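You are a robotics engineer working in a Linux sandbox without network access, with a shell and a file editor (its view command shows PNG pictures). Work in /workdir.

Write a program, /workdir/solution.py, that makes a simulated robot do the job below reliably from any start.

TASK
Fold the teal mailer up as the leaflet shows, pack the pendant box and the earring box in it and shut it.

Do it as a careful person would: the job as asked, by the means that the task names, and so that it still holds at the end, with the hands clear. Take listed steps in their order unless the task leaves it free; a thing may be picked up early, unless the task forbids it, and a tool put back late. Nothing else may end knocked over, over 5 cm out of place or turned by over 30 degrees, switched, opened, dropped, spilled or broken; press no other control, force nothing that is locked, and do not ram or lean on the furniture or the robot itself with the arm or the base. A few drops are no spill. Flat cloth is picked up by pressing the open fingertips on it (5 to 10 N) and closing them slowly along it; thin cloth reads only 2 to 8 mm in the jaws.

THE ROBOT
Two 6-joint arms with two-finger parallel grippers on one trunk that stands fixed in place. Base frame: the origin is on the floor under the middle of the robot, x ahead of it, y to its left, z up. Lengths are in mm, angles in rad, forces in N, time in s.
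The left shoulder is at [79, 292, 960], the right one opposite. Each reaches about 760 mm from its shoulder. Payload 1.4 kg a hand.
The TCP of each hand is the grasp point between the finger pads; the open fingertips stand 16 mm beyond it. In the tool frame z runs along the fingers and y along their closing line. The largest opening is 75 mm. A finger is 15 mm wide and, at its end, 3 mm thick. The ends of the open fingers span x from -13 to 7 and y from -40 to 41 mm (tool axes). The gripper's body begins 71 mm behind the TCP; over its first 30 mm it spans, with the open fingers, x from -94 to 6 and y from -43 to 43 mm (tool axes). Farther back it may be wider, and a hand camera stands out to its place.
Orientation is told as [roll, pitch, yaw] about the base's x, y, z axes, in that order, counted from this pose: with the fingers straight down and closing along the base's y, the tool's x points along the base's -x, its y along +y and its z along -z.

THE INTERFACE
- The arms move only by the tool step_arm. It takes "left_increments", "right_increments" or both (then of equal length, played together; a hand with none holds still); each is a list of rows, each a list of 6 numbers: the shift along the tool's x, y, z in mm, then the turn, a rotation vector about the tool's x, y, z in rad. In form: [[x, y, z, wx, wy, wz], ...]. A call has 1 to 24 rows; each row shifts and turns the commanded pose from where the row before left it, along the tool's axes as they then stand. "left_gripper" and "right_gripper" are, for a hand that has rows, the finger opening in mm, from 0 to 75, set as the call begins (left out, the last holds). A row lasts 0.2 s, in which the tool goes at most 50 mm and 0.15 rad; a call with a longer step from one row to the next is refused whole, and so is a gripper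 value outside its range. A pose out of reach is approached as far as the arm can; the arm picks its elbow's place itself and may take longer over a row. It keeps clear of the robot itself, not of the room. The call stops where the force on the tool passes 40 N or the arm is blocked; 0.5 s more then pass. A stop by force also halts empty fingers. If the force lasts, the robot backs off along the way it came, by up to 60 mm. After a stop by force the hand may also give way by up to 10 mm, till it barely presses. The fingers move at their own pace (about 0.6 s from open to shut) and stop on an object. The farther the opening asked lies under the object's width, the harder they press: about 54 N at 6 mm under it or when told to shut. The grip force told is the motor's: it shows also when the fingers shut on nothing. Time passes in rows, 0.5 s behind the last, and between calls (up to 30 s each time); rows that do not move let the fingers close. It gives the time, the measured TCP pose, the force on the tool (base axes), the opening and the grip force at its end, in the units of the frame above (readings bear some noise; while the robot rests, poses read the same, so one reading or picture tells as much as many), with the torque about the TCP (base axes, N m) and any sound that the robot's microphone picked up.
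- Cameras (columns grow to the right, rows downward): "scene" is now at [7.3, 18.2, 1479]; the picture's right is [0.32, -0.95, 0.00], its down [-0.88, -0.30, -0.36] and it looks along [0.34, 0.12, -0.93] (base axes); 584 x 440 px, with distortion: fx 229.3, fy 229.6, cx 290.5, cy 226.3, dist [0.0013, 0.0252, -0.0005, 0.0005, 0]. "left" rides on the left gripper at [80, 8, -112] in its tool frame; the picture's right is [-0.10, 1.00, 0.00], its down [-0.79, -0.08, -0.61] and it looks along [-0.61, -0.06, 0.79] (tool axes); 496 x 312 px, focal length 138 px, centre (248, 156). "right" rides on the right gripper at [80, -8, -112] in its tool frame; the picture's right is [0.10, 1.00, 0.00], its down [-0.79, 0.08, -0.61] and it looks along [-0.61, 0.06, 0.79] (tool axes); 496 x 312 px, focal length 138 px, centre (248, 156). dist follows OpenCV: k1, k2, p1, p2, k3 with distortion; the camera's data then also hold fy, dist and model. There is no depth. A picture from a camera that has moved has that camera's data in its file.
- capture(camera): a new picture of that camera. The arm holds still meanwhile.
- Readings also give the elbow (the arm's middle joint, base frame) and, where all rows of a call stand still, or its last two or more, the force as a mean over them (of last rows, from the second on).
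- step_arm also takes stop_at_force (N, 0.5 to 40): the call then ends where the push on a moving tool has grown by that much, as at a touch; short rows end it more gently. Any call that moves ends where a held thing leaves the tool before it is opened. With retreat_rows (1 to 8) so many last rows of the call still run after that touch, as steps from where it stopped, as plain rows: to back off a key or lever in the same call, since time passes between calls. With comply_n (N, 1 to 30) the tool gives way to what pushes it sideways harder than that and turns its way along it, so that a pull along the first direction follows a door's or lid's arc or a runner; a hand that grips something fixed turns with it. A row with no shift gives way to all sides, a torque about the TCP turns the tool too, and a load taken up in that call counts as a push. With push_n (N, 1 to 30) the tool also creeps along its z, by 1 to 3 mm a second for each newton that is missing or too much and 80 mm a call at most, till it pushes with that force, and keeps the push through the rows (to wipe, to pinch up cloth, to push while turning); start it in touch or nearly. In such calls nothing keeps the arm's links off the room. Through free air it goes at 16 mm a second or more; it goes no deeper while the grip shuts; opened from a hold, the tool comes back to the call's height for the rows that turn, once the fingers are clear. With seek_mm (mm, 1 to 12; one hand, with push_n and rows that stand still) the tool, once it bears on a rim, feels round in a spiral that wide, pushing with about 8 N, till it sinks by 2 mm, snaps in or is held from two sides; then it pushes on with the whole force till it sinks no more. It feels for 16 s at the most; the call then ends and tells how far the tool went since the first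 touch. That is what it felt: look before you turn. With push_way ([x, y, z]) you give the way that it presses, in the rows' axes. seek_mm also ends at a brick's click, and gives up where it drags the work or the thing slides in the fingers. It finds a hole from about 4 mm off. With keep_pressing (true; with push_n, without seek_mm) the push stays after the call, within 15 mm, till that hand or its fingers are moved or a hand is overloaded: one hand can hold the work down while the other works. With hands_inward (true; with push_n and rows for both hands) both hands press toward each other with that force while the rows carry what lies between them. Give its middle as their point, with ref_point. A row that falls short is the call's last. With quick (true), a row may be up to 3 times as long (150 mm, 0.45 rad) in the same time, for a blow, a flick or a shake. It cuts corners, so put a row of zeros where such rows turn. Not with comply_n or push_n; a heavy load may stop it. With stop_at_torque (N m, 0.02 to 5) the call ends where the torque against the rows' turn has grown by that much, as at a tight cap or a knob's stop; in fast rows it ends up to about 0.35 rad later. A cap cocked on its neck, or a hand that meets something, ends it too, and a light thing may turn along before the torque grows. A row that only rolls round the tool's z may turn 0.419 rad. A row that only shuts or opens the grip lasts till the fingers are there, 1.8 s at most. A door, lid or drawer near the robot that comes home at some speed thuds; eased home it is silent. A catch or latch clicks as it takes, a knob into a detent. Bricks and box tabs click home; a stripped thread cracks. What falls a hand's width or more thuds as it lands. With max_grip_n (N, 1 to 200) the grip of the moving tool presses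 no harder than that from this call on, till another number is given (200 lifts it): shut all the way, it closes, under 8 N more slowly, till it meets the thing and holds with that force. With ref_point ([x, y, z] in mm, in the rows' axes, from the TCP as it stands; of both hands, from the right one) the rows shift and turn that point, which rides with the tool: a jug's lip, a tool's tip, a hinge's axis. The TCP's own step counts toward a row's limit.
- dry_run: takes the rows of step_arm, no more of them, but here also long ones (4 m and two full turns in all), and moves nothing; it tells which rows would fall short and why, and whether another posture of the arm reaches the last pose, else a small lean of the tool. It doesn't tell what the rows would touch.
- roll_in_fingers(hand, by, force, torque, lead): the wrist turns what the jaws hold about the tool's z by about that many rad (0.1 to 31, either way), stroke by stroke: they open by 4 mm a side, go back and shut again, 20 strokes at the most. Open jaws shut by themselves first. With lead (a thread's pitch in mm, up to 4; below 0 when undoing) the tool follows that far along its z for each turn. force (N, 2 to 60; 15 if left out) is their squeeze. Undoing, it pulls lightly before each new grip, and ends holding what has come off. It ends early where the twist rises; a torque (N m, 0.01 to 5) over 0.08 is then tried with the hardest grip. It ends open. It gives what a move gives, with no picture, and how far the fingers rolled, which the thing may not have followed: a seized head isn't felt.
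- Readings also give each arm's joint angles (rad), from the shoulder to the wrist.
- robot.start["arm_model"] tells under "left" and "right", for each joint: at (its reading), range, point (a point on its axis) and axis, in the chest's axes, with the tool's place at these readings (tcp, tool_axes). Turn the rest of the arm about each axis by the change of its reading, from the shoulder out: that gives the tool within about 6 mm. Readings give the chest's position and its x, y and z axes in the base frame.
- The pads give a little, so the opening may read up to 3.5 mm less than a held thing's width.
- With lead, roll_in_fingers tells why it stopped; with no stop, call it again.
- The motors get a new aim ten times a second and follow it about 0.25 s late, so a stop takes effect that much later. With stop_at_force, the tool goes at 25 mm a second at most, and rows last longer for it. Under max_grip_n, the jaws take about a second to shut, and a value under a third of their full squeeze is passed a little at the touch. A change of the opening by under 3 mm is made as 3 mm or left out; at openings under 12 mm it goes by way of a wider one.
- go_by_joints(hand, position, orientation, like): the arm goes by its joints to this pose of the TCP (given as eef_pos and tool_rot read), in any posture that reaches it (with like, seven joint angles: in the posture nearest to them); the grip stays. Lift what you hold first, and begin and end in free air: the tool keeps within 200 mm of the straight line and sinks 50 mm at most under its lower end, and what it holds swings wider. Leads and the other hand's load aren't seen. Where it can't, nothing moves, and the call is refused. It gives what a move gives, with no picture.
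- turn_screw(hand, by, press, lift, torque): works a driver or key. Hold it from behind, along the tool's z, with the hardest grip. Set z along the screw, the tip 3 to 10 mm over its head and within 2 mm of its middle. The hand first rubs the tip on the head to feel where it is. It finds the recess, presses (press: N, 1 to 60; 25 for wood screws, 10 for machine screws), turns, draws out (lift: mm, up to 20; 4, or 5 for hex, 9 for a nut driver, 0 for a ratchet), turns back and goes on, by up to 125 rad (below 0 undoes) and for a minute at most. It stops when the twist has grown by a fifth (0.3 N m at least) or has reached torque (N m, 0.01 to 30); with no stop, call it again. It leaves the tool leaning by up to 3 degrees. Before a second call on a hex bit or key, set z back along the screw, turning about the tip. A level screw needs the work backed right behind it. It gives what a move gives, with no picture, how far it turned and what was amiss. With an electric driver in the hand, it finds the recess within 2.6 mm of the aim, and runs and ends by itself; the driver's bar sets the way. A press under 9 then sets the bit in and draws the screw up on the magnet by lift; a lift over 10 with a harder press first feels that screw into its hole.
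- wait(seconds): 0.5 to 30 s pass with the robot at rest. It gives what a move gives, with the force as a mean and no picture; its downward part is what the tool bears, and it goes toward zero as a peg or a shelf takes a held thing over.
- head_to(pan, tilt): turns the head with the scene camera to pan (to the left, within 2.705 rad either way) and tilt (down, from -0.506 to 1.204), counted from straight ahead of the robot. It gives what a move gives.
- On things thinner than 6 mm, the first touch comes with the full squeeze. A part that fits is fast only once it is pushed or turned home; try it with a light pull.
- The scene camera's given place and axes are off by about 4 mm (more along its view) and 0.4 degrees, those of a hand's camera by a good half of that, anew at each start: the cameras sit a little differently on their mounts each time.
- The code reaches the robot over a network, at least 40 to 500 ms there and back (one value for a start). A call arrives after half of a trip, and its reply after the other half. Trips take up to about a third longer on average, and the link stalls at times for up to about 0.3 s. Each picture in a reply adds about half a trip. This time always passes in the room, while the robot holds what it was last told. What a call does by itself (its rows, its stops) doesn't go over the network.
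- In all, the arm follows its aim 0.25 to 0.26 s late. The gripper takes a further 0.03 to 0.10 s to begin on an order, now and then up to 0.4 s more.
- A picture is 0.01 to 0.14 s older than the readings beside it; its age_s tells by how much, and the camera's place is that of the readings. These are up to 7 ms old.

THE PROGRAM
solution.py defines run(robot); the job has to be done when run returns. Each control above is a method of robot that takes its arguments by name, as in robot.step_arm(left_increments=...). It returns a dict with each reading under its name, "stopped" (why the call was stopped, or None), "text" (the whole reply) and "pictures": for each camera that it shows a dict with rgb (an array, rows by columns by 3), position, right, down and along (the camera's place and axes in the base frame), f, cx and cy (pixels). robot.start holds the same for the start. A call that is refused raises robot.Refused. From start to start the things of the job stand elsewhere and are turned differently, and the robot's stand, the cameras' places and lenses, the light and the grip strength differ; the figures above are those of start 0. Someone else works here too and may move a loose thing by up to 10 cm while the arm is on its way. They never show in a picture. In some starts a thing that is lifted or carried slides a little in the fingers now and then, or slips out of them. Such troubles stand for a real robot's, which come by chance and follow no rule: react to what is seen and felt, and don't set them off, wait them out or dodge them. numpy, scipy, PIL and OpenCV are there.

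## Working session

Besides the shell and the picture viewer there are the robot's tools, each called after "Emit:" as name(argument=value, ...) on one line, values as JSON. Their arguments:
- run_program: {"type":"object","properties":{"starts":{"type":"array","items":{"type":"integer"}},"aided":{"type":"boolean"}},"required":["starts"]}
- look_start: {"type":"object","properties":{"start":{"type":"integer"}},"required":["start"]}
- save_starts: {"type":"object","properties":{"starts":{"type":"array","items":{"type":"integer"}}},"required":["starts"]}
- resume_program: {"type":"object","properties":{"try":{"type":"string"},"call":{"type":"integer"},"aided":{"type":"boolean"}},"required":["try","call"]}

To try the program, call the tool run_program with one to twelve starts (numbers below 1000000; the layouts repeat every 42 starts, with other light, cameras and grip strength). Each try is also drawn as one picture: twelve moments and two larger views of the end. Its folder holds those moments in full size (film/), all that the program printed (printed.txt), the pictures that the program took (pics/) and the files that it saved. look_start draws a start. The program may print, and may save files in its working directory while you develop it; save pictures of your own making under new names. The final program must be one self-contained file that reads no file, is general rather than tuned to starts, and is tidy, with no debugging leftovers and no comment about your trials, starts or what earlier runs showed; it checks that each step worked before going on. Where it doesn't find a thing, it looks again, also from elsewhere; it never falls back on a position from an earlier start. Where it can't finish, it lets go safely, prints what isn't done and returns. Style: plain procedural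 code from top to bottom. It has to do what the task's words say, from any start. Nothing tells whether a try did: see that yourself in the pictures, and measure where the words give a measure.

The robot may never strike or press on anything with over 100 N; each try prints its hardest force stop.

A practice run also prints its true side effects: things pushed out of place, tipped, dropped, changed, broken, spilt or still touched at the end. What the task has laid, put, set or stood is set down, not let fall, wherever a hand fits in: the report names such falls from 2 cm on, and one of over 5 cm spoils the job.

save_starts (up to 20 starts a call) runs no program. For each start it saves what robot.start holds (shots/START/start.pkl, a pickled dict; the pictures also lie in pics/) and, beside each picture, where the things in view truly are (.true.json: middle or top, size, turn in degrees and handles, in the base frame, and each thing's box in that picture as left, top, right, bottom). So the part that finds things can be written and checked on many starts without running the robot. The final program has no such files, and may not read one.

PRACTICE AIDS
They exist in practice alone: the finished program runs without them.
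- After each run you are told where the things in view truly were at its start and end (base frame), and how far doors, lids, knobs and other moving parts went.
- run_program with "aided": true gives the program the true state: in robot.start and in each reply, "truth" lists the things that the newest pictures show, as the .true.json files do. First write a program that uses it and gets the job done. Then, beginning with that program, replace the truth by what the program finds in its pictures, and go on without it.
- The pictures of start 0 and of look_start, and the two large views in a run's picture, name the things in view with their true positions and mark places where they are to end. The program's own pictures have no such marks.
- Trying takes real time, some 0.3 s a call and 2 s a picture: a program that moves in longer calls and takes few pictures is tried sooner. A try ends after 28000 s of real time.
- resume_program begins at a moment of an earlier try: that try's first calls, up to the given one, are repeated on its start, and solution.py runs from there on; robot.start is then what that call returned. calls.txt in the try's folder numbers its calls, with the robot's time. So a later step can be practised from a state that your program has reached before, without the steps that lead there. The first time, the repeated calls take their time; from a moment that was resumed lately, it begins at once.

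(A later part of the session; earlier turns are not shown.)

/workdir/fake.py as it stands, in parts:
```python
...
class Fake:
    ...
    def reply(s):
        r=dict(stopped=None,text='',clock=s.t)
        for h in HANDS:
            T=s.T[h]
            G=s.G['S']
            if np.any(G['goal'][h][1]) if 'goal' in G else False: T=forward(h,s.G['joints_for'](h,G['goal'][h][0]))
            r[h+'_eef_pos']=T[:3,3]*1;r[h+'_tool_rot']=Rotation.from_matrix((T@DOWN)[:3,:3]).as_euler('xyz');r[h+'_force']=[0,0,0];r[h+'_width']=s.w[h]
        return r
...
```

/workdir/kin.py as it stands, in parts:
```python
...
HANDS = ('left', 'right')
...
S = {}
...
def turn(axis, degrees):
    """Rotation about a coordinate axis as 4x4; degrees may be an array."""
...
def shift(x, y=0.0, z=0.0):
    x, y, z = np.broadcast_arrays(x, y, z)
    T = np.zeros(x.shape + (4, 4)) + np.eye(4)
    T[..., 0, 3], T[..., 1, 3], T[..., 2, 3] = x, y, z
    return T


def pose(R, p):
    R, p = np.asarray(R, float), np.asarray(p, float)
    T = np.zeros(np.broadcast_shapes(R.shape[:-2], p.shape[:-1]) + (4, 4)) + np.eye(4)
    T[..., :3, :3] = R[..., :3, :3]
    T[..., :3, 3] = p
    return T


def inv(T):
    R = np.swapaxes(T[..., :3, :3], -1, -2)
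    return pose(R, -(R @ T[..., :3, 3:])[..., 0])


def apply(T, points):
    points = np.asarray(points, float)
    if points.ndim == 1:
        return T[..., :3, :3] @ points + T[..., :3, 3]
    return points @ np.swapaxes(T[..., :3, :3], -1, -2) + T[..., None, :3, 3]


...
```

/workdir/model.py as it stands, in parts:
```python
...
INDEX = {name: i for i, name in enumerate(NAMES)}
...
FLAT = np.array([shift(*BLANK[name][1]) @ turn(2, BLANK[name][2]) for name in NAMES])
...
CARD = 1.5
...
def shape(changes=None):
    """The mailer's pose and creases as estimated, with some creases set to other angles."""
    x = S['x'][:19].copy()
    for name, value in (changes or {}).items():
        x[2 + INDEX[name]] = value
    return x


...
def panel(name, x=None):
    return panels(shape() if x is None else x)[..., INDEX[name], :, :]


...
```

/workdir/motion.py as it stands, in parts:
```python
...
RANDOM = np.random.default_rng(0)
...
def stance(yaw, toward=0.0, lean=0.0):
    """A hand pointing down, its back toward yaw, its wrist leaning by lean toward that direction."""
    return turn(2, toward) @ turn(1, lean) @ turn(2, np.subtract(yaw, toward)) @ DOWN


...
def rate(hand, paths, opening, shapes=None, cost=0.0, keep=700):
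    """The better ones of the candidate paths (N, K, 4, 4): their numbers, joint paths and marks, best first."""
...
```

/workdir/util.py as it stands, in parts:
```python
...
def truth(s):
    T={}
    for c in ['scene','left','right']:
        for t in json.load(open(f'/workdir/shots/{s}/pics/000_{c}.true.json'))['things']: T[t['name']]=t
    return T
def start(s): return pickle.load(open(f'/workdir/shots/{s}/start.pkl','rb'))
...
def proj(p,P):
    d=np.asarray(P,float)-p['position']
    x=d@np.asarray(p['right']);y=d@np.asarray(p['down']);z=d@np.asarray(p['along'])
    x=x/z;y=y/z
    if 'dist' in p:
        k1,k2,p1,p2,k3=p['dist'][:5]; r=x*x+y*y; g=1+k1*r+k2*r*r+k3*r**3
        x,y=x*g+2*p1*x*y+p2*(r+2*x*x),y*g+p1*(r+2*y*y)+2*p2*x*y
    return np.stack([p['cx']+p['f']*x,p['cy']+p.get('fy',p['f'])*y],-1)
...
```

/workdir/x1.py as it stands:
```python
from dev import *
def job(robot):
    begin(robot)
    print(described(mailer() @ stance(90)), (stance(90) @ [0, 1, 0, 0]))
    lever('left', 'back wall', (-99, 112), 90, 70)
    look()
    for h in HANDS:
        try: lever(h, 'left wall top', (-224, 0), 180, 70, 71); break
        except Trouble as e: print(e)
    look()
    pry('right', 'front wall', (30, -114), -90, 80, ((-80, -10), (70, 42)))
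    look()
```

View /workdir/start0/pics/000_scene.png

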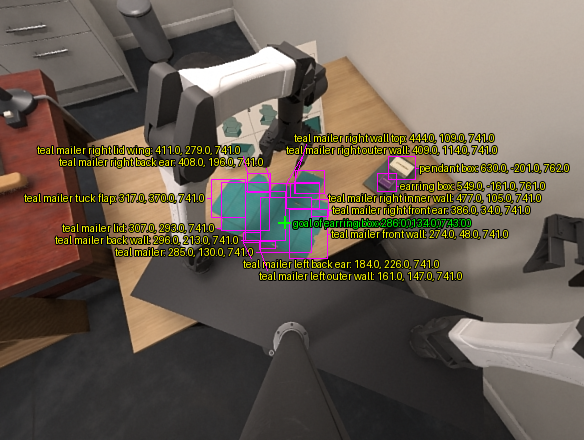

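```bash
cd /workdir && ls pics tmp runs shots/15 shots/15/pics; cat util.py mont.py; python3 -c "
import util,json
for k,v in util.truth(15).items(): print(json.dumps(v)[:400])
"
```

```text
pics:

runs:
004_start14
005_start2
006_start15
006_start2
007_start15
008_start15
009_start15
010_start15
011_start15
012_start15
013_start15
014_start15
015_start15
016_start15
017_start15
018_start15
019_start15
020_start15
021_start15
022_start15
023_start15

shots/15:
pics
start.pkl

shots/15/pics:
000_left.json
000_left.png
000_left.true.json
000_right.json
000_right.png
000_right.true.json
000_scene.json
000_scene.png
000_scene.true.json

tmp:
a.png
am.py
b.png
cal_007_start15.pkl
g.py
k1.py
lay.py
log.pkl
m0.png
m1.png
m2.png
m3.png
m4.png
out.txt
state_a.pkl
state_b.pkl
tp.py
import json,pickle,cv2,numpy as np
def truth(s):
    T={}
    for c in ['scene','left','right']:
        for t in json.load(open(f'/workdir/shots/{s}/pics/000_{c}.true.json'))['things']: T[t['name']]=t
    return T
def start(s): return pickle.load(open(f'/workdir/shots/{s}/start.pkl','rb'))
def mpose(T):
    m=T['teal mailer']; c=np.array(m['centre'])
    if 'teal mailer tuck flap' in T:
        v=np.array(T['teal mailer tuck flap']['centre'])-c; a=np.arctan2(v[1],v[0])-np.pi/2
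    else: a=np.radians(m['yaw'])
    return c,a
def Rz(a): return np.array([[np.cos(a),-np.sin(a),0],[np.sin(a),np.cos(a),0],[0,0,1]])
def proj(p,P):
    d=np.asarray(P,float)-p['position']
    x=d@np.asarray(p['right']);y=d@np.asarray(p['down']);z=d@np.asarray(p['along'])
    x=x/z;y=y/z
    if 'dist' in p:
        k1,k2,p1,p2,k3=p['dist'][:5]; r=x*x+y*y; g=1+k1*r+k2*r*r+k3*r**3
        x,y=x*g+2*p1*x*y+p2*(r+2*x*x),y*g+p1*(r+2*y*y)+2*p2*x*y
    return np.stack([p['cx']+p['f']*x,p['cy']+p.get('fy',p['f'])*y],-1)
def rect(p,c,a,x0,x1,y0,y1,sc,z=742.5):
    X,Y=np.meshgrid(np.arange(x0,x1,1/sc),np.arange(y1,y0,-1/sc))
    P=np.stack([X,Y,X*0],-1)@Rz(a).T+[c[0],c[1],z]
    uv=proj(p,P).astype(np.float32)
    return cv2.remap(p['rgb'],uv[...,0],uv[...,1],cv2.INTER_CUBIC)
import sys,cv2,numpy as np,glob
def mont(files,out,cols=3,sc=1.0,gamma=1.0):
    ims=[]
    for f in files:
        i=cv2.imread(f)
        i=(255*(i/255.)**gamma).astype(np.uint8)
        i=cv2.resize(i,None,fx=sc,fy=sc,interpolation=cv2.INTER_CUBIC if sc>1 else cv2.INTER_AREA)
        cv2.putText(i,f.split('/')[-1][:-4],(3,14),0,.5,(0,255,255),1); ims.append(i)
    H=max(i.shape[0] for i in ims);W=max(i.shape[1] for i in ims)
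    rows=(len(ims)+cols-1)//cols
    M=np.zeros((rows*H,cols*W,3),np.uint8)
    for k,i in enumerate(ims): M[k//cols*H:k//cols*H+i.shape[0],k%cols*W:k%cols*W+i.shape[1]]=i
    cv2.imwrite(out,M)
if __name__=='__main__':
    mont(sys.argv[4:],'/workdir/tmp/a.png',int(sys.argv[1]),float(sys.argv[2]),float(sys.argv[3]))
{"name": "teal mailer", "centre": [446.0, 45.0, 741.0], "size": [186.0, 103.0, 3.0], "yaw": -75.0, "tilt": 0, "foot_top_z": [740.0, 743.0], "box": [358, 138, 426, 174]}
{"name": "pendant box", "centre": [646.0, -106.0, 762.0], "size": [75.0, 52.0, 20.0], "yaw": -159.0, "tilt": 0, "foot_top_z": [752.0, 772.0]}
{"name": "teal mailer inside", "top": [450.0, 46.0, 743.0], "size": [142.0, 76.0], "yaw": -75.0}
{"name": "earring box", "centre": [674.0, -192.0, 761.0], "size": [48.0, 48.0, 18.0], "yaw": -159.0, "tilt": 0, "foot_top_z": [752.0, 770.0]}
{"name": "teal mailer left inner wall", "centre": [398.0, 233.0, 741.0], "handles": [[392.0, 255.0, 741.0]], "moves": "turns", "axis": [0.97, 0.25, 0.0], "pivot": [405.0, 203.0, 741.0], "now": -0.0, "shut_open": [90.0, 0.0], "box": [434, 130, 471, 158]}
{"name": "mailer leaflet", "centre": [601.0, 436.0, 873.0], "size": [420.0, 193.0, 265.0], "yaw": -47.0, "tilt": 0, "foot_top_z": [740.0, 1005.0], "box": [393, 155, 496, 281]}
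{"name": "teal mailer left wall top", "centre": [406.0, 200.0, 741.0], "moves": "turns", "axis": [0.97, 0.25, 0.0], "pivot": [407.0, 196.0, 741.0], "now": -0.0, "shut_open": [90.0, 0.0], "box": [431, 134, 450, 159]}
{"name": "teal mailer left outer wall", "centre": [415.0, 166.0, 741.0], "moves": "turns", "axis": [0.97, 0.25, 0.0], "pivot": [423.0, 135.0, 741.0], "now": -0.0, "shut_open": [90.0, 0.0], "box": [412, 133, 449, 163]}
{"name": "teal mailer left front ear", "centre": [339.0, 133.0, 741.0], "handles": [[339.0, 151.0, 741.0]], "moves": "turns", "axis": [0.97, 0.25, 0.0], "pivot": [343.0, 111.0, 741.0], "now": -0.0, "shut_open": [90.0, 0.0], "box": [426, 119, 450, 138]}
{"name": "teal mailer left back ear", "centre": [497.0, 175.0, 741.0], "handles": [[489.0, 190.0, 741.0]], "moves": "turns", "axis": [0.97, 0.25, 0.0], "pivot": [505.0, 153.0, 741.0], "now": 0.0, "shut_open": [90.0, 0.0], "box": [404, 161, 424, 175]}
```

```bash
cd /workdir && sed -i "s/r\[h+'_width'\]=s.w\[h\]/r[h+'_width']=s.w[h];r[h+'_grasp_force']=0/" fake.py && ./mk.sh kin.py model.py motion.py ops.py dev.py x1.py && python3 fake.py 15
```

```text
   0.0 TRUTH  ([446.0, 45.0, 741.0], -75.0, 0)  ?fw,bw,l,tf,llw,rfe,rbe,row,rwt,riw,rlw
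(0.0 0.0 0.0|y90 l0>-180) [-1.  0.  0.  0.]
   0.0 lever left back wall mark 8.118572376126195 (-99.0 77.0 1.7|y0 l3>121) (-99.0 57.8 30.8|y-2 l60>-94)
   5.3 level 0.9999999999998863 (-99.0 78.5 1.7|y0 l3>121) [0, 0, 0]
   8.9 gripped 45.0 0 (-99.0 77.0 2.7|y0 l3>121) [0, 0, 0]
  10.6 arc 17.5 69.35114543999475 45.0 (-99.0 75.8 11.8|y-0 l13>-99) (-99.0 75.8 11.8|y-0 l13>-99) [0, 0, 0]
  10.6 TRUTH peek ([446.0, 45.0, 741.0], -75.0, 0)  ?fw,bw,l,tf,llw,rfe,rbe,row,rwt,riw,rlw
  12.1 arc 35.0 67.9157144138806 45.0 (-99.0 72.0 20.3|y-1 l28>-95) (-99.0 72.0 20.3|y-1 l28>-95) [0, 0, 0]
  12.1 TRUTH peek ([446.0, 45.0, 741.0], -75.0, 0)  ?fw,bw,l,tf,llw,rfe,rbe,row,rwt,riw,rlw
  13.4 arc 52.5 65.84927963168244 45.0 (-99.0 65.8 27.1|y-1 l44>-94) (-99.0 65.8 27.1|y-1 l44>-94) [0, 0, 0]
  13.4 TRUTH peek ([446.0, 45.0, 741.0], -75.0, 0)  ?fw,bw,l,tf,llw,rfe,rbe,row,rwt,riw,rlw
  14.7 arc 70.0 63.29232397706358 45.0 (-99.0 57.8 31.8|y-2 l60>-94) (-99.0 57.8 31.8|y-2 l60>-94) [0, 0, 0]
  14.7 TRUTH peek ([446.0, 45.0, 741.0], -75.0, 0)  ?fw,bw,l,tf,llw,rfe,rbe,row,rwt,riw,rlw
the left hand cannot reach the left wall top
the right hand cannot reach the left wall top
  18.8 team right marks 1.6 6.8 gap 25 [-76.1  23.2] (30.0 -79.7 28.6|y-180 l5>-84) (30.0 -26.5 66.3|y-180 l5>-84) (-76.1 23.2 6.9|y51 l43>179)
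  25.7 press (-76.1 23.2 6.9|y51 l43>179) [0, 0, 0] [ 0.  -1.5 -0.8 -3.3 15.8 -3.7]
  31.4 level 0.30000000000011995 swing 0.05526754159939357 (30.0 -117.0 0.1|y-180 l5>-84) [0, 0, 0]
  33.5 edge (30.0 -114.0 0.4|y-180 l5>-84) [0, 0, 0]
  35.2 arc 11.200000000000001 (30.0 -113.1 12.5|y-180 l5>-84) (30.0 -113.1 12.5|y-180 l5>-84)
  35.2 TRUTH peek ([446.0, 45.0, 741.0], -75.0, 0)  ?fw,bw,l,tf,llw,rfe,rbe,row,rwt,riw,rlw
  36.5 arc 32.0 (30.0 -105.3 33.7|y-180 l5>-84) (30.0 -105.3 33.7|y-180 l5>-84)
  36.5 TRUTH peek ([446.0, 45.0, 741.0], -75.0, 0)  ?fw,bw,l,tf,llw,rfe,rbe,row,rwt,riw,rlw
  37.8 arc 56.0 (30.0 -87.7 52.8|y-180 l5>-84) (30.0 -87.7 52.8|y-180 l5>-84)
  37.8 TRUTH peek ([446.0, 45.0, 741.0], -75.0, 0)  ?fw,bw,l,tf,llw,rfe,rbe,row,rwt,riw,rlw
  38.9 arc 80.0 (30.0 -63.8 63.1|y-180 l5>-84) (30.0 -63.8 63.1|y-180 l5>-84)
  38.9 TRUTH peek ([446.0, 45.0, 741.0], -75.0, 0)  ?fw,bw,l,tf,llw,rfe,rbe,row,rwt,riw,rlw
calls 24 cpu 2
```

Emit:
run_program(starts=[15], aided=true)

```text
start 15: the program ran to its end; ended at 49 s after 44 calls; force stops 0; side effects: parcel is still touched; picture: runs/024_start15/film.png
truly, at the start (base frame, mm): teal mailer middle [446.0, 45.0, 741.0], turned -75.0 degrees; pendant box middle [646.0, -106.0, 762.0], turned -159.0 degrees; teal mailer inside top [450.0, 46.0, 743.0], turned -75.0 degrees; earring box middle [674.0, -192.0, 761.0], turned -159.0 degrees; teal mailer left inner wall middle [398.0, 233.0, 741.0], turned to -0.0 degrees (shut 90.0, open 0.0); mailer leaflet middle [601.0, 436.0, 873.0], turned -47.0 degrees; teal mailer left wall top middle [406.0, 200.0, 741.0], turned to -0.0 degrees (shut 90.0, open 0.0); teal mailer left outer wall middle [415.0, 166.0, 741.0], turned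 to -0.0 degrees (shut 90.0, open 0.0); teal mailer left front ear middle [339.0, 133.0, 741.0], turned to -0.0 degrees (shut 90.0, open 0.0); teal mailer left back ear middle [497.0, 175.0, 741.0], turned to 0.0 degrees (shut 90.0, open 0.0)
truly, at the end (base frame, mm): teal mailer middle [455.0, 46.0, 741.0], turned -73.0 degrees; pendant box middle [646.0, -106.0, 762.0], turned -159.0 degrees; teal mailer inside top [459.0, 47.0, 743.0], turned -73.0 degrees; earring box middle [674.0, -192.0, 761.0], turned -159.0 degrees; teal mailer left back ear middle [500.0, 177.0, 742.0], turned to 0.3 degrees (shut 90.0, open 0.0); teal mailer left outer wall middle [419.0, 165.0, 742.0], turned to 0.1 degrees (shut 90.0, open 0.0); teal mailer back wall middle [535.0, 70.0, 742.0], turned to 0.2 degrees (shut 90.0, open 0.0); teal mailer left wall top middle [409.0, 199.0, 742.0], turned to 0.0 degrees (shut 90.0, open 0.0); teal mailer front wall middle [376.0, 22.0, 742.0], turned to -0.0 degrees (shut 90.0, open 0.0); teal mailer left lid wing middle [582.0, 194.0, 742.0], turned to 0.1 degrees (shut 90.0, open 0.0); teal mailer left front ear middle [344.0, 130.0, 742.0], turned to 0.3 degrees (shut 90.0, open 0.0); teal mailer left inner wall middle [399.0, 231.0, 742.0], turned to 0.0 degrees (shut 90.0, open 0.0); teal mailer lid middle [613.0, 94.0, 742.0], turned to -0.1 degrees (shut 90.0, open 0.0); teal mailer right outer wall middle [492.0, -74.0, 742.0], turned to 0.8 degrees (shut 90.0, open 0.0); teal mailer right front ear middle [410.0, -86.0, 742.0], turned to -0.0 degrees (shut 90.0, open 0.0); teal mailer right back ear middle [566.0, -38.0, 742.0], turned to 0.0 degrees (shut 90.0, open 0.0)
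truly, parts that move: teal mailer left inner wall turns from 90 (shut) to 0 (open) degrees: -0 at the start, -0 to -0 on the way, 0 at the end; teal mailer left wall top turns from 90 (shut) to 0 (open) degrees: -0 at the start, -0 to -0 on the way, 0 at the end; teal mailer left outer wall turns from 90 (shut) to 0 (open) degrees: -0 at the start, -0 to 0.2 on the way, 0.1 at the end; teal mailer left front ear turns from 90 (shut) to 0 (open) degrees: -0 at the start, -0 to 0.3 on the way, 0.3 at the end; teal mailer left back ear turns from 90 (shut) to 0 (open) degrees: 0 at the start, 0 to 0.3 on the way, 0.3 at the end; teal mailer left lid wing turns from 90 (shut) to 0 (open) degrees: 0 at the start, 0 to 0.1 on the way, 0.1 at the end; teal mailer back wall turns from 90 (shut) to 0 (open) degrees: -0 at the start, -0 to 0.2 on the way, 0.2 at the end; teal mailer lid turns from 90 (shut) to 0 (open) degrees: -0 at the start, -0.1 to -0 on the way, -0.1 at the end
```

```bash
cd /workdir && cat $(ls -d runs/* | tail -1)/out.txt
```

```text
   0.0 TRUTH  ([446.0, 45.0, 741.0], -75.0, 0)  ?fw,bw,l,tf,llw,rfe,rbe,row,rwt,riw,rlw
(0.0 0.0 0.0|y90 l0>-180) [-1.  0.  0.  0.]
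   0.0 lever left back wall mark 8.118572376126195 (-99.0 77.0 1.7|y0 l3>121) (-99.0 57.8 30.8|y-2 l60>-94)
   5.8 level -0.45252137143324944 (-96.4 80.2 0.2|y0 l3>131) [-1.1, -0.3, 7.4]
  14.1 gripped 73.4 8.7 (-94.5 79.2 -0.7|y0 l3>142) [-2.1, 0.6, 17.7]
  16.2 arc 17.5 69.35114543999475 58.4 (-93.8 71.2 6.9|y-0 l12>-109) (-99.0 75.8 10.4|y-0 l13>-99) [-1.4, -0.1, 17.0]
  16.2 TRUTH peek ([449.0, 46.0, 742.0], -76.0, 0)  ?rfe,row,rwt,riw
  17.7 arc 35.0 67.9157144138806 45.3 (-93.8 62.9 11.0|y-1 l25>-101) (-99.0 72.0 18.8|y-1 l28>-95) [0.1, 0.4, 16.1]
  17.7 TRUTH peek ([450.0, 46.0, 742.0], -76.0, 0)  ?rfe,rwt,riw,rlw
  19.0 arc 52.5 65.84927963168244 45.0 (-94.5 57.3 15.0|y-2 l40>-98) (-99.0 65.8 25.7|y-1 l44>-94) [1.6, 1.7, 15.9]
  19.0 TRUTH peek ([450.0, 46.0, 742.0], -76.0, 0)  ?rfe,rwt,riw,rlw
  20.3 arc 70.0 63.29232397706358 44.5 (-96.3 50.8 17.2|y-4 l56>-96) (-99.0 57.8 30.3|y-2 l60>-94) [-0.8, 0.0, 20.9]
  20.3 TRUTH peek ([450.0, 46.0, 742.0], -76.0, 0)  ?rfe,rwt,riw,rlw
  24.3 TRUTH look ([450.0, 46.0, 742.0], -76.0, 0)  ?tf,rwt,riw,rlw
the left hand cannot reach the left wall top
the right hand cannot reach the left wall top
  24.3 TRUTH look ([450.0, 46.0, 742.0], -76.0, 0)  ?tf,rwt,riw,rlw
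  24.3 team right marks 3.3 10.5 gap 10 [-55.6  38.6] (30.0 -79.6 28.2|y180 l5>-102) (30.0 -26.5 65.9|y180 l5>-102) (-55.6 38.6 7.3|y20 l42>164)
  33.2 press (-63.2 40.7 0.8|y20 l39>164) [-2.6, -0.1, 23.9] [-0.  -1.3 -1.   2.3 12.1 -2.8]
  40.4 level 2.3113658868037597 swing 0.035655760686579 (29.5 -117.9 2.2|y180 l4>-101) [0.9, 3.3, 9.9]
  42.5 edge (29.8 -110.0 3.5|y180 l6>-101) [-8.4, -6.2, 1.1]
  44.2 arc 11.286000000000001 (33.0 -105.8 11.4|y-180 l6>-110) (29.8 -109.2 13.9|y180 l5>-102)
  44.2 TRUTH peek ([454.0, 46.0, 742.0], -74.0, 0) fw 6.2 row 0.5 ?tf,rbe,riw,rlw
  45.5 arc 32.06 (18.3 -70.2 30.2|y-180 l12>-85) (29.8 -101.9 33.7|y180 l5>-102)
  45.5 TRUTH peek ([455.0, 46.0, 741.0], -73.0, 0) row 0.8 ?tf,rbe,riw,rlw
  46.7 arc 56.03 (19.1 -55.9 50.8|y-180 l12>-86) (29.8 -85.5 51.6|y180 l5>-102)
  46.7 TRUTH peek ([455.0, 46.0, 741.0], -73.0, 0) row 0.8 ?tf,rbe,riw,rlw
  47.8 arc 80.0 (20.8 -42.4 58.2|y180 l9>-84) (29.8 -63.1 61.3|y180 l5>-102)
  47.8 TRUTH peek ([455.0, 46.0, 741.0], -73.0, 0) row 0.8 ?tf,rwt,riw,rlw
  49.3 TRUTH look ([455.0, 46.0, 741.0], -73.0, 0) row 0.8 ?tf,rwt,riw,rlw
```

```bash
cd /workdir && ls runs/024_start15/pics runs/024_start15/film | tr '\n' ' '; python3 mont.py 3 1.0 0.7 $(ls runs/024_start15/pics/*.png | sed -n '4,21p' | grep -v scene)
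```

```text
runs/024_start15/film: 00_0s.png 01_6s.png 02_14s.png 03_19s.png 04_24s.png 05_24s.png 06_30s.png 07_37s.png 08_42s.png 09_48s.png 10_49s.png 11_49s.png  runs/024_start15/pics: 000_left.json 000_left.png 000_right.json 000_right.png 000_scene.json 000_scene.png 006_left.json 006_left.png 010_left.json 010_left.png 012_left.json 012_left.png 014_left.json 014_left.png 016_left.json 016_left.png 019_left.json 019_left.png 024_scene.json 024_scene.png 025_scene.json 025_scene.png 031_left.json 031_left.png 038_right.json 038_right.png 041_right.json 041_right.png 043_right.json 043_right.png 045_right.json 045_right.png 047_right.json 047_right.png 050_right.json 050_right.png 052_scene.json 052_scene.png 
```

View /workdir/tmp/a.png

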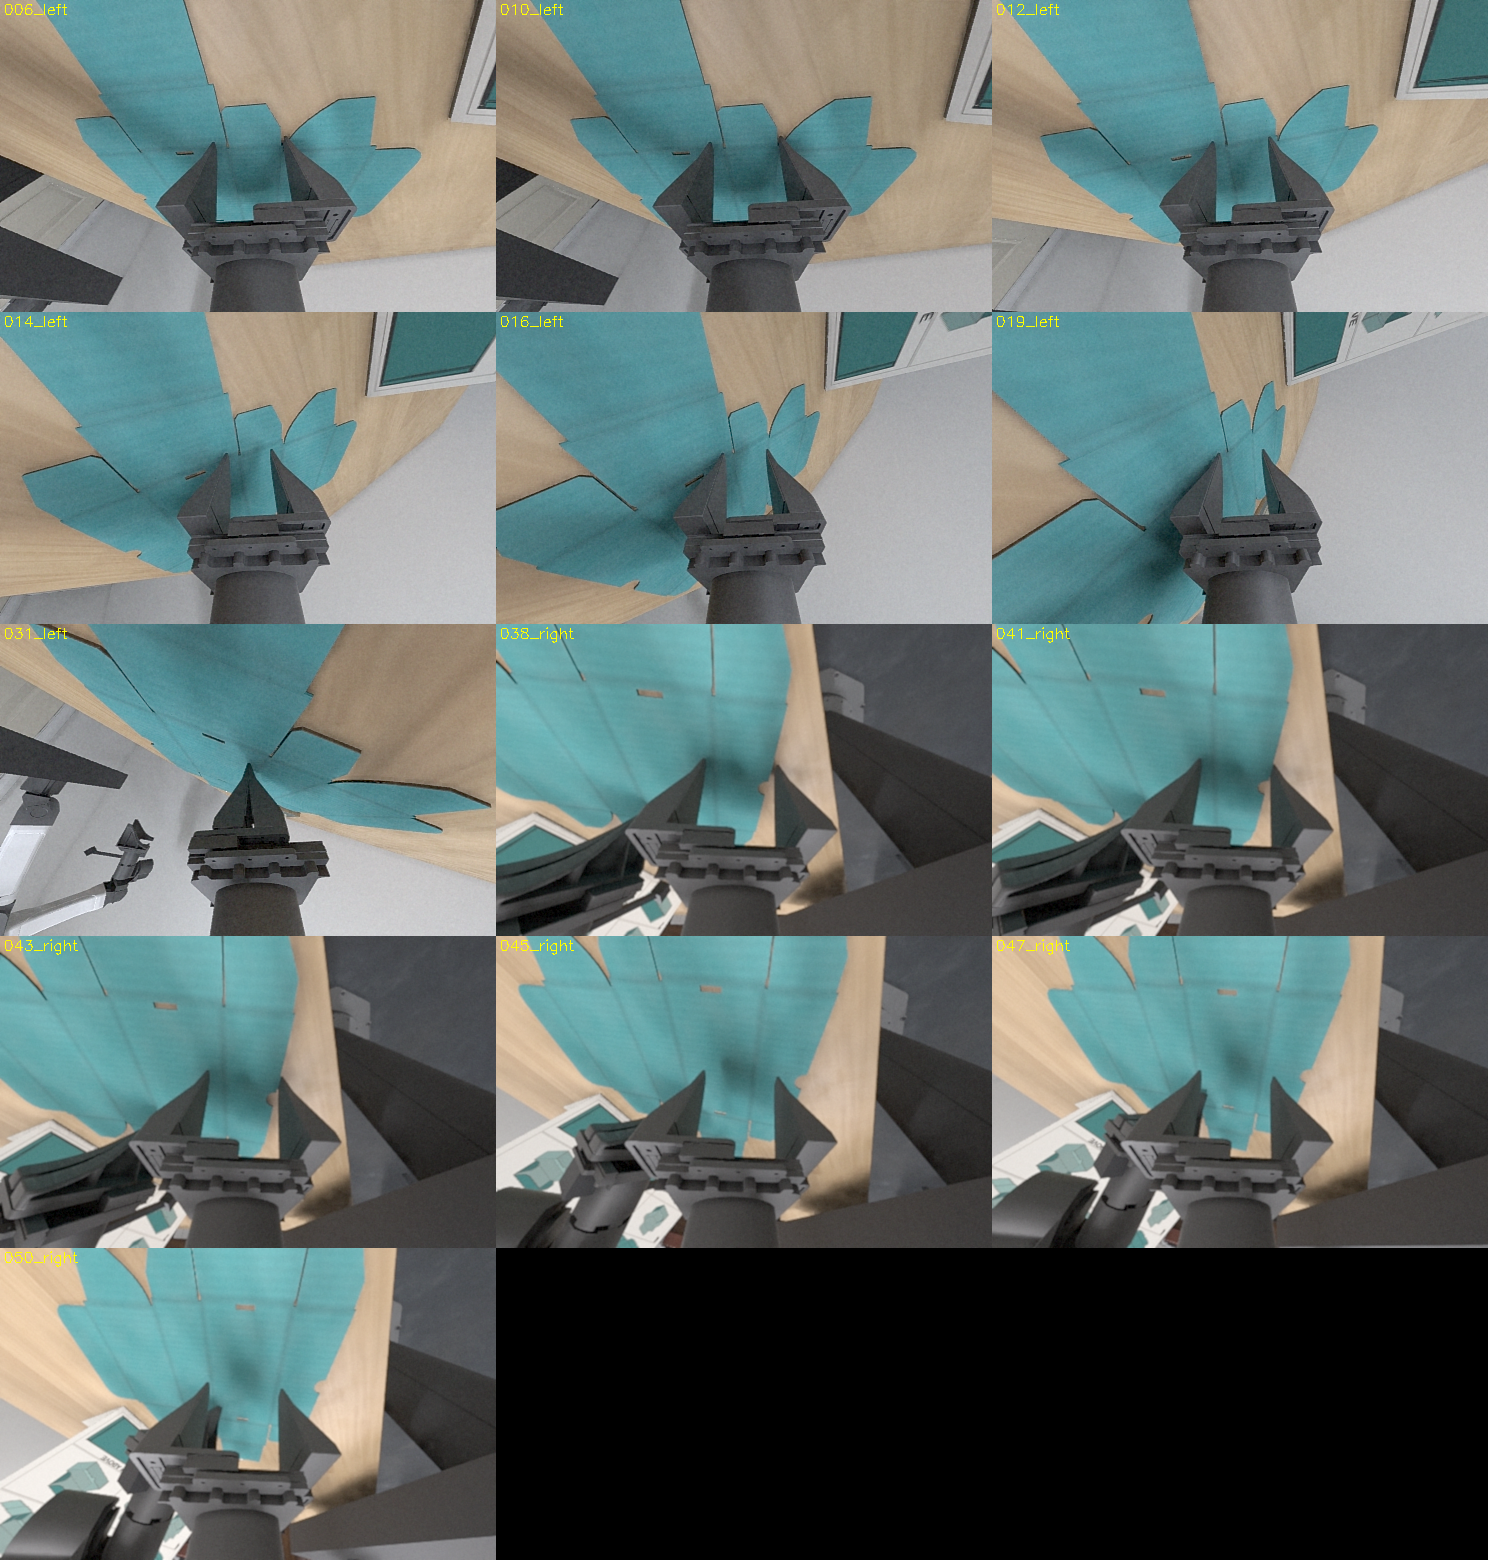

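```bash
cd /workdir
cat tmp/lay.py | head -40; python3 - <<'E'
import util,numpy as np
for s in range(42):
    T=util.truth(s); m=T.get('teal mailer'); l=T.get('mailer leaflet'); b=T.get('order board'); p=T.get('pendant box'); e=T.get('earring box')
    f=lambda t:'%4d %4d %4d'%(*t['centre'][:2],t['yaw']) if t else '   -    -    -'
    print(s,'M',f(m),'| L',f(l),'| B',f(b),'| P',f(p),'| E',f(e))
E
```

```text
import sys; sys.path.insert(0,'/workdir')
from util import *
import numpy as np
for s in list(range(42)):
    T=truth(s)
    m=T.get('teal mailer')
    names=[n for n in T if not n.startswith('teal')]
    def f(n):
        t=T.get(n)
        return '-' if t is None else f"{t['centre'][0]:.0f},{t['centre'][1]:.0f},{t.get('yaw',0):.0f}"
    print(s,f('teal mailer'),'|',f('order board'),'|',f('pendant box'),'|',f('earring box'),'|',[ (n,f(n)) for n in names if n not in('order board','pendant box','earring box')])
0 M  285  130   -8 | L    -    -    - | B    -    -    - | P  630 -201   67 | E  549 -161   67
1 M  372   20  -30 | L    -    -    - | B    -    -    - | P  717 -149   91 | E  627 -146   91
2 M  351  150  -73 | L    -    -    - | B  417 -240  -97 | P  373 -235  -94 | E  462 -246  -94
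3 M  360  166  -58 | L    -    -    - | B  340 -203 -128 | P  304 -175 -125 | E  375 -231 -125
4 M  350   74  -48 | L    -    -    - | B    -    -    - | P  696  -38  166 | E  670 -124  166
5 M  401  195  -84 | L    -    -    - | B    -    -    - | P  521 -166  151 | E  473 -242  151
6 M  353   25  -29 | L    -    -    - | B    -    -    - | P  591 -166  -50 | E  663 -112  -50
7 M  350   20  -60 | L    -    -    - | B    -    -    - | P  623 -125  -64 | E  706  -91  -64
8 M  271  140  -34 | L  518  498  -45 | B    -    -    - | P  631  -19   83 | E  543   -5   83
9 M  311  123  -55 | L    -    -    - | B    -    -    - | P  586 -140  -39 | E  646  -73  -39
10 M  327   35  -63 | L    -    -    - | B    -    -    - | P  607 -185  -72 | E  694 -161  -72
11 M  251  101  -23 | L    -    -    - | B    -    -    - | P  604  -80 -152 | E  641 -162 -152
12 M  372   84  -42 | L    -    -    - | B    -    -    - | P  634 -142 -128 | E  702 -201 -128
13 M  375   57  -65 | L    -    -    - | B    -    -    - | P  712 -126    7 | E  706  -36    7
14 M  362   -5  -28 | L    -    -    - | B    -    -    - | P  555 -218  -52 | E  629 -167  -52
15 M  446   45  -75 | L  601  436  -47 | B    -    -    - | P  646 -106 -159 | E  674 -192 -159
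16 M  331  112   -9 | L    -    -    - | B    -    -    - | P  599 -118  -10 | E  620  -30  -10
17 M  416   91  -36 | L  631  390  -40 | B    -    -    - | P  623 -149  -48 | E  693  -93  -48
18 M  326  109  -78 | L    -    -    - | B    -    -    - | P  600 -114  -16 | E  629  -29  -16
19 M  351   82  -61 | L    -    -    - | B    -    -    - | P  647 -109 -115 | E  727 -151 -115
20 M  436  -36  -19 | L    -    -    - | B    -    -    - | P  691 -254  -58 | E  769 -211  -58
21 M  439   67  -11 | L    -    -    - | B    -    -    - | P  622 -218  -73 | E  710 -196  -73
22 M  389    6  -57 | L    -    -    - | B    -    -    - | P  726 -259   72 | E  642 -227   72
23 M  398   44  -64 | L    -    -    - | B    -    -    - | P  700 -108  169 | E  679 -195  169
24 M  329  103  -39 | L    -    -    - | B    -    -    - | P  666 -120   34 | E  619  -43   34
25 M  305   92  -75 | L    -    -    - | B    -    -    - | P  485 -141  -91 | E  575 -148  -91
26 M  334   66  -80 | L    -    -    - | B    -    -    - | P  669 -146  127 | E  595 -196  127
27 M  492  124   -7 | L    -    -    - | B    -    -    - | P  725 -145    7 | E  719  -55    7
28 M  366   82  -67 | L    -    -    - | B    -    -    - | P  650 -120 -123 | E  722 -174 -123
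29 M  448   69  -51 | L    -    -    - | B    -    -    - | P  745 -151  116 | E  662 -186  116
30 M  279  146  -19 | L    -    -    - | B    -    -    - | P  486  -63  -89 | E  576  -66  -89
31 M  373  104  -30 | L    -    -    - | B    -    -    - | P  625 -212   12 | E  611 -123   12
32 M  280   71  -44 | L    -    -    - | B    -    -    - | P  604 -146   58 | E  530  -95   58
33 M  357  122  -47 | L    -    -    - | B    -    -    - | P  653  -26  148 | E  602  -99  148
34 M  409  157  -18 | L    -    -    - | B    -    -    - | P  639  -91  -50 | E  711  -37  -50
35 M  353   47  -57 | L    -    -    - | B    -    -    - | P  623 -154  -21 | E  660  -72  -21
36 M  341   59  -49 | L    -    -    - | B    -    -    - | P  717 -253   34 | E  671 -175   34
37 M  380  134  -12 | L    -    -    - | B    -    -    - | P  635  -24  120 | E  555  -64  120
38 M  400   17  -20 | L    -    -    - | B    -    -    - | P  659 -139  124 | E  582 -185  124
39 M  416   74  -62 | L    -    -    - | B    -    -    - | P  714  -33  119 | E  634  -73  119
40 M  300  110  -34 | L    -    -    - | B    -    -    - | P  538 -154  -49 | E  609  -99  -49
41 M  442  131  -74 | L    -    -    - | B  498 -228   74 | P  541 -240   77 | E  455 -215   77
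```

```bash
cd /workdir && cat > tmp/top.py <<'E'
import sys; sys.path.insert(0,'/workdir')
from util import *
ims=[]
for s in map(int,sys.argv[1:]):
    st=start(s);row=[]
    for c in ('scene','left','right'):
        p=st['pictures'][c]
        X,Y=np.meshgrid(np.arange(950,50,-3.),np.arange(650,-550,-3.),indexing='ij')
        P=np.stack([X,Y,X*0+740],-1)
        uv=proj(p,P).astype(np.float32)
        uv[(P-p['position'])@np.array(p['along'])<20]=-9
        im=cv2.remap(p['rgb'],uv[...,0],uv[...,1],cv2.INTER_LINEAR)[...,::-1].copy()
        for x in range(100,950,100): cv2.line(im,(0,int((950-x)/3)),(6,int((950-x)/3)),(0,255,255))
        for x in range(200,950,200):
            for y in range(-400,650,200): cv2.circle(im,(int((650-y)/3),int((950-x)/3)),1,(0,0,255),-1)
        cv2.putText(im,str(s),(10,14),0,.5,(0,255,255),1)
        row.append(im)
    ims.append(np.hstack(row))
cv2.imwrite('/workdir/tmp/a.png',np.vstack(ims))
E
python3 tmp/top.py 15 0 20 27 3
```

```text
(no output)
```

View /workdir/tmp/a.png

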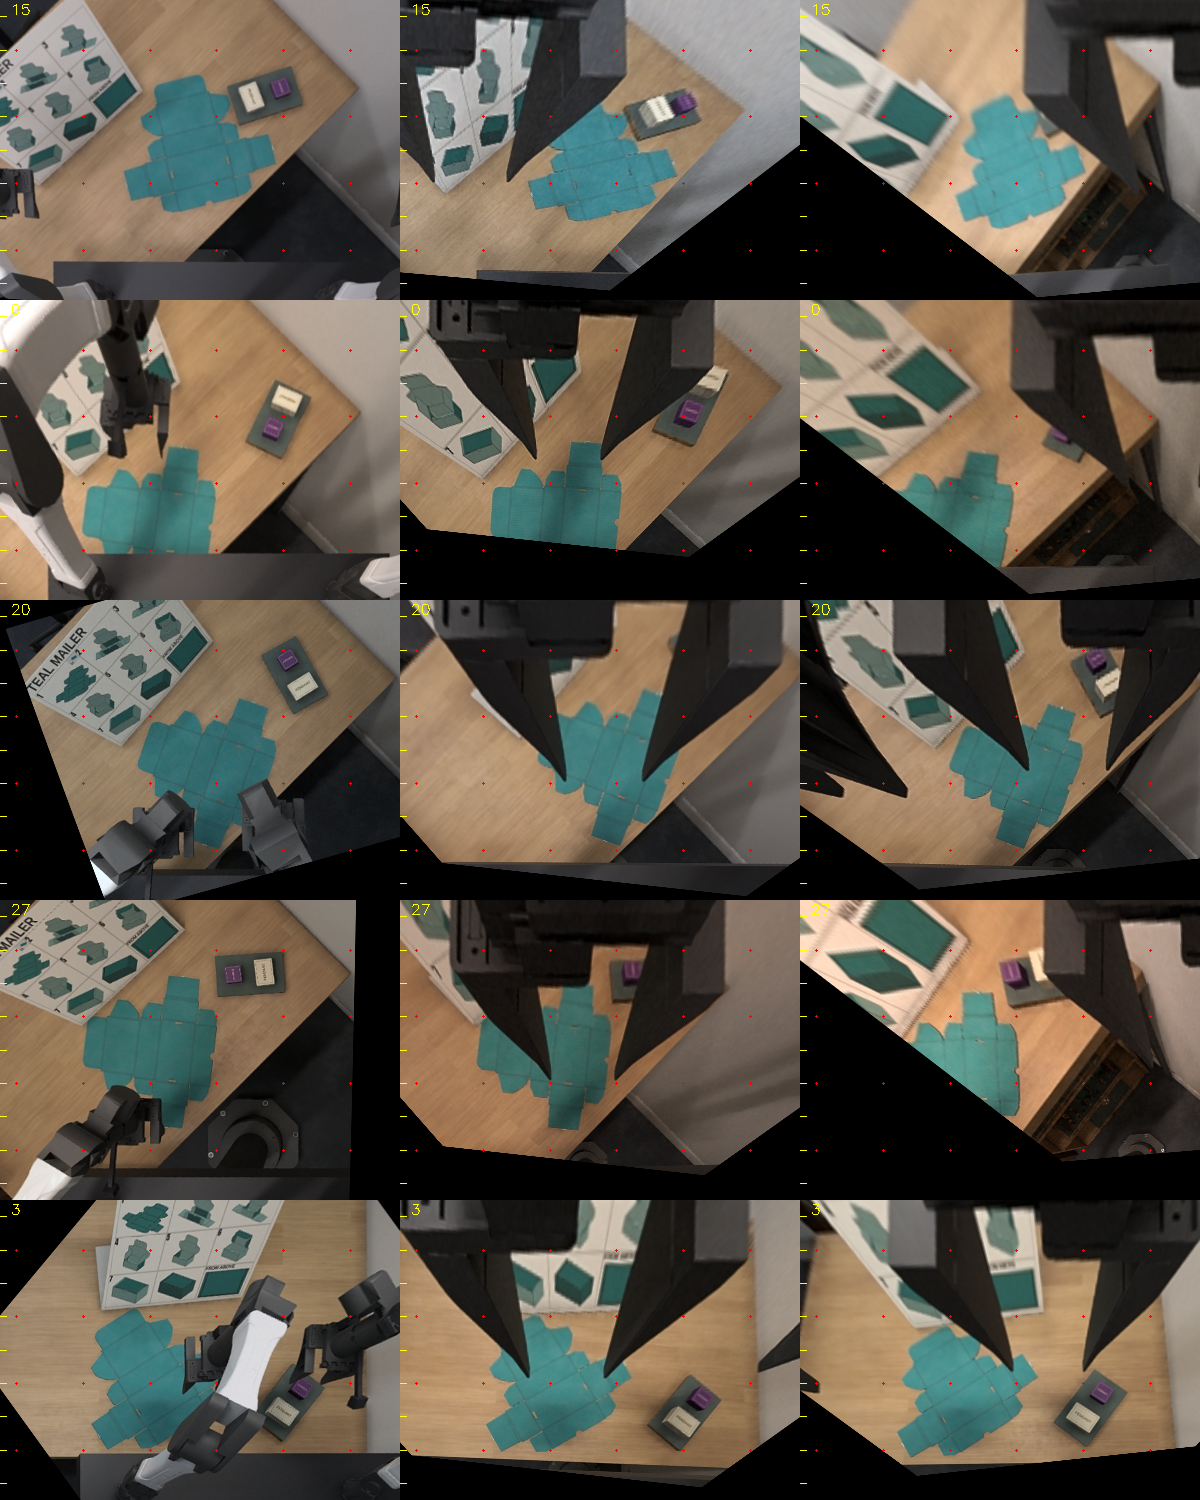

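```bash
cd /workdir && cat > tmp/lv.py <<'E'
import sys; sys.path.insert(0,'/workdir')
import util
from ops import *
S.update(x=np.zeros(49),things={})
def best(hand,name,edges,normal,to,span=70):
    out_=-99,None
    for edge in edges:
        count=150
        angles = to * np.linspace(0, 1, 5)
        shapes = np.array([shape({name: a}) for a in angles])
        flat = panel(name, shapes) @ inv(FLAT[INDEX[name]])
        out = turn(2, normal)[:3, 0]
        outward = flat[0, :3, :3] @ out
        pin = apply(flat[0], np.r_[edge, CARD] - span * out)
        line = apply(flat, [*edge, -CARD]) - pin
        roll = np.degrees(np.arctan2(line[:, 2], line @ outward))
        way, pitch = RANDOM.choice([-1, 1], count), RANDOM.uniform(-1, 1, (2, count)) * [[8], [25]]
        pitches = pitch[0, :, None] + (pitch[1] - pitch[0])[:, None] * np.linspace(0, 1, 5)
        R = turn(2, S['x'][2] + normal) @ turn(1, -roll) @ turn(0, pitches) @ stance(90 * way)[:, None]
        arc = shift(0, 0, 6 * np.abs(np.sin(np.radians(pitches)))) @ pose(R, pin + line / 2)
        n,q,m=rate(hand,arc,75,shapes,0,60)
        if len(n) and m[0]>out_[0]: out_=m[0],edge
    return out_[0]
for s in range(42):
    m=util.truth(s)['teal mailer'];S['x'][:3]=*m['centre'][:2],m['yaw']
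    print(s,S['x'][:3],*[h[0]+' '+' '.join('%4.0f'%best(h,'front wall',[(x,-114) for x in(-70,-30,30,70)],-90,to) for to in(5,30,45,60)) for h in HANDS],sep='  |  ')
E
python3 tmp/lv.py
```

```text
0  |  [285. 130.  -8.]  |  l   15   15   14   13  |  r   15   14  -99  -99
1  |  [372.  20. -30.]  |  l   15   15   14   13  |  r   15   15  -99  -99
2  |  [351. 150. -73.]  |  l   15   15   14   13  |  r   15   15  -99  -99
3  |  [360. 166. -58.]  |  l   15   15   14   13  |  r   15   14  -99  -99
4  |  [350.  74. -48.]  |  l   15   15   14   13  |  r   15   14  -99  -99
5  |  [401. 195. -84.]  |  l   15   15   14    6  |  r   15   14  -99  -99
6  |  [353.  25. -29.]  |  l   15   15   14   13  |  r   15   15    6  -99
7  |  [350.  20. -60.]  |  l   15   15   14   13  |  r   15   15   13  -99
8  |  [271. 140. -34.]  |  l   15   15   14   12  |  r   15  -34  -99  -99
9  |  [311. 123. -55.]  |  l   15   15   14   13  |  r   15   15  -99  -99
10  |  [327.  35. -63.]  |  l   15   15   14   13  |  r   15   15   13  -99
11  |  [251. 101. -23.]  |  l   15   15   14   12  |  r   15   14  -99  -99
12  |  [372.  84. -42.]  |  l   15   15   14   13  |  r   15    8  -99  -99
13  |  [375.  57. -65.]  |  l   15   15   14   13  |  r   15   15  -99  -99
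14  |  [362.  -5. -28.]  |  l   15   15   14   13  |  r   15   15   13  -99
15  |  [446.  45. -75.]  |  l   15   15   14  -99  |  r   15   14  -99  -99
16  |  [331. 112.  -9.]  |  l   15   15   14   13  |  r   15   14  -99  -99
17  |  [416.  91. -36.]  |  l   15   15   14   13  |  r   15  -99  -99  -99
18  |  [326. 109. -78.]  |  l   15   15   14   13  |  r   15   15   13  -99
19  |  [351.  82. -61.]  |  l   15   15   14   13  |  r   15   15  -99  -99
20  |  [436. -36. -19.]  |  l   15   15   14   13  |  r   15   15   13  -99
21  |  [439.  67. -11.]  |  l   15   15   14   13  |  r   15   15  -99  -99
22  |  [389.   6. -57.]  |  l   15   15   14   13  |  r   15   15  -99  -99
23  |  [398.  44. -64.]  |  l   15   15   14   13  |  r   15   14  -99  -99
24  |  [329. 103. -39.]  |  l   15   15   14   13  |  r   15  -22  -99  -99
25  |  [305.  92. -75.]  |  l   15   15   14   13  |  r    6    6    6  -99
26  |  [334.  66. -80.]  |  l   15   15   14   13  |  r   15   15   13  -99
27  |  [492. 124.  -7.]  |  l   15   15   14   13  |  r   15  -99  -99  -99
28  |  [366.  82. -67.]  |  l   15   15   14   13  |  r   15   15  -99  -99
29  |  [448.  69. -51.]  |  l   15   15   14   13  |  r   15  -99  -99  -99
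30  |  [279. 146. -19.]  |  l   15   15   14   13  |  r   15   14  -99  -99
31  |  [373. 104. -30.]  |  l   15   15   14   13  |  r   15    5  -99  -99
32  |  [280.  71. -44.]  |  l   15   15   14   13  |  r   15   15  -82  -99
33  |  [357. 122. -47.]  |  l   15   15   14   13  |  r   15    6  -99  -99
34  |  [409. 157. -18.]  |  l   15   15   14   13  |  r   15  -99  -99  -99
35  |  [353.  47. -57.]  |  l   15   15   14   13  |  r   15   15  -99  -99
36  |  [341.  59. -49.]  |  l   15   15   14   13  |  r   15   14  -99  -99
37  |  [380. 134. -12.]  |  l   15   15   14   13  |  r   15   14  -99  -99
38  |  [400.  17. -20.]  |  l   15   15   14   13  |  r   15   15   13  -99
39  |  [416.  74. -62.]  |  l   15   15   14   13  |  r   15   14  -99  -99
40  |  [300. 110. -34.]  |  l   15   15   14   13  |  r   15   14  -99  -99
41  |  [442. 131. -74.]  |  l   15   15   14  -99  |  r   15   12  -99  -99
```

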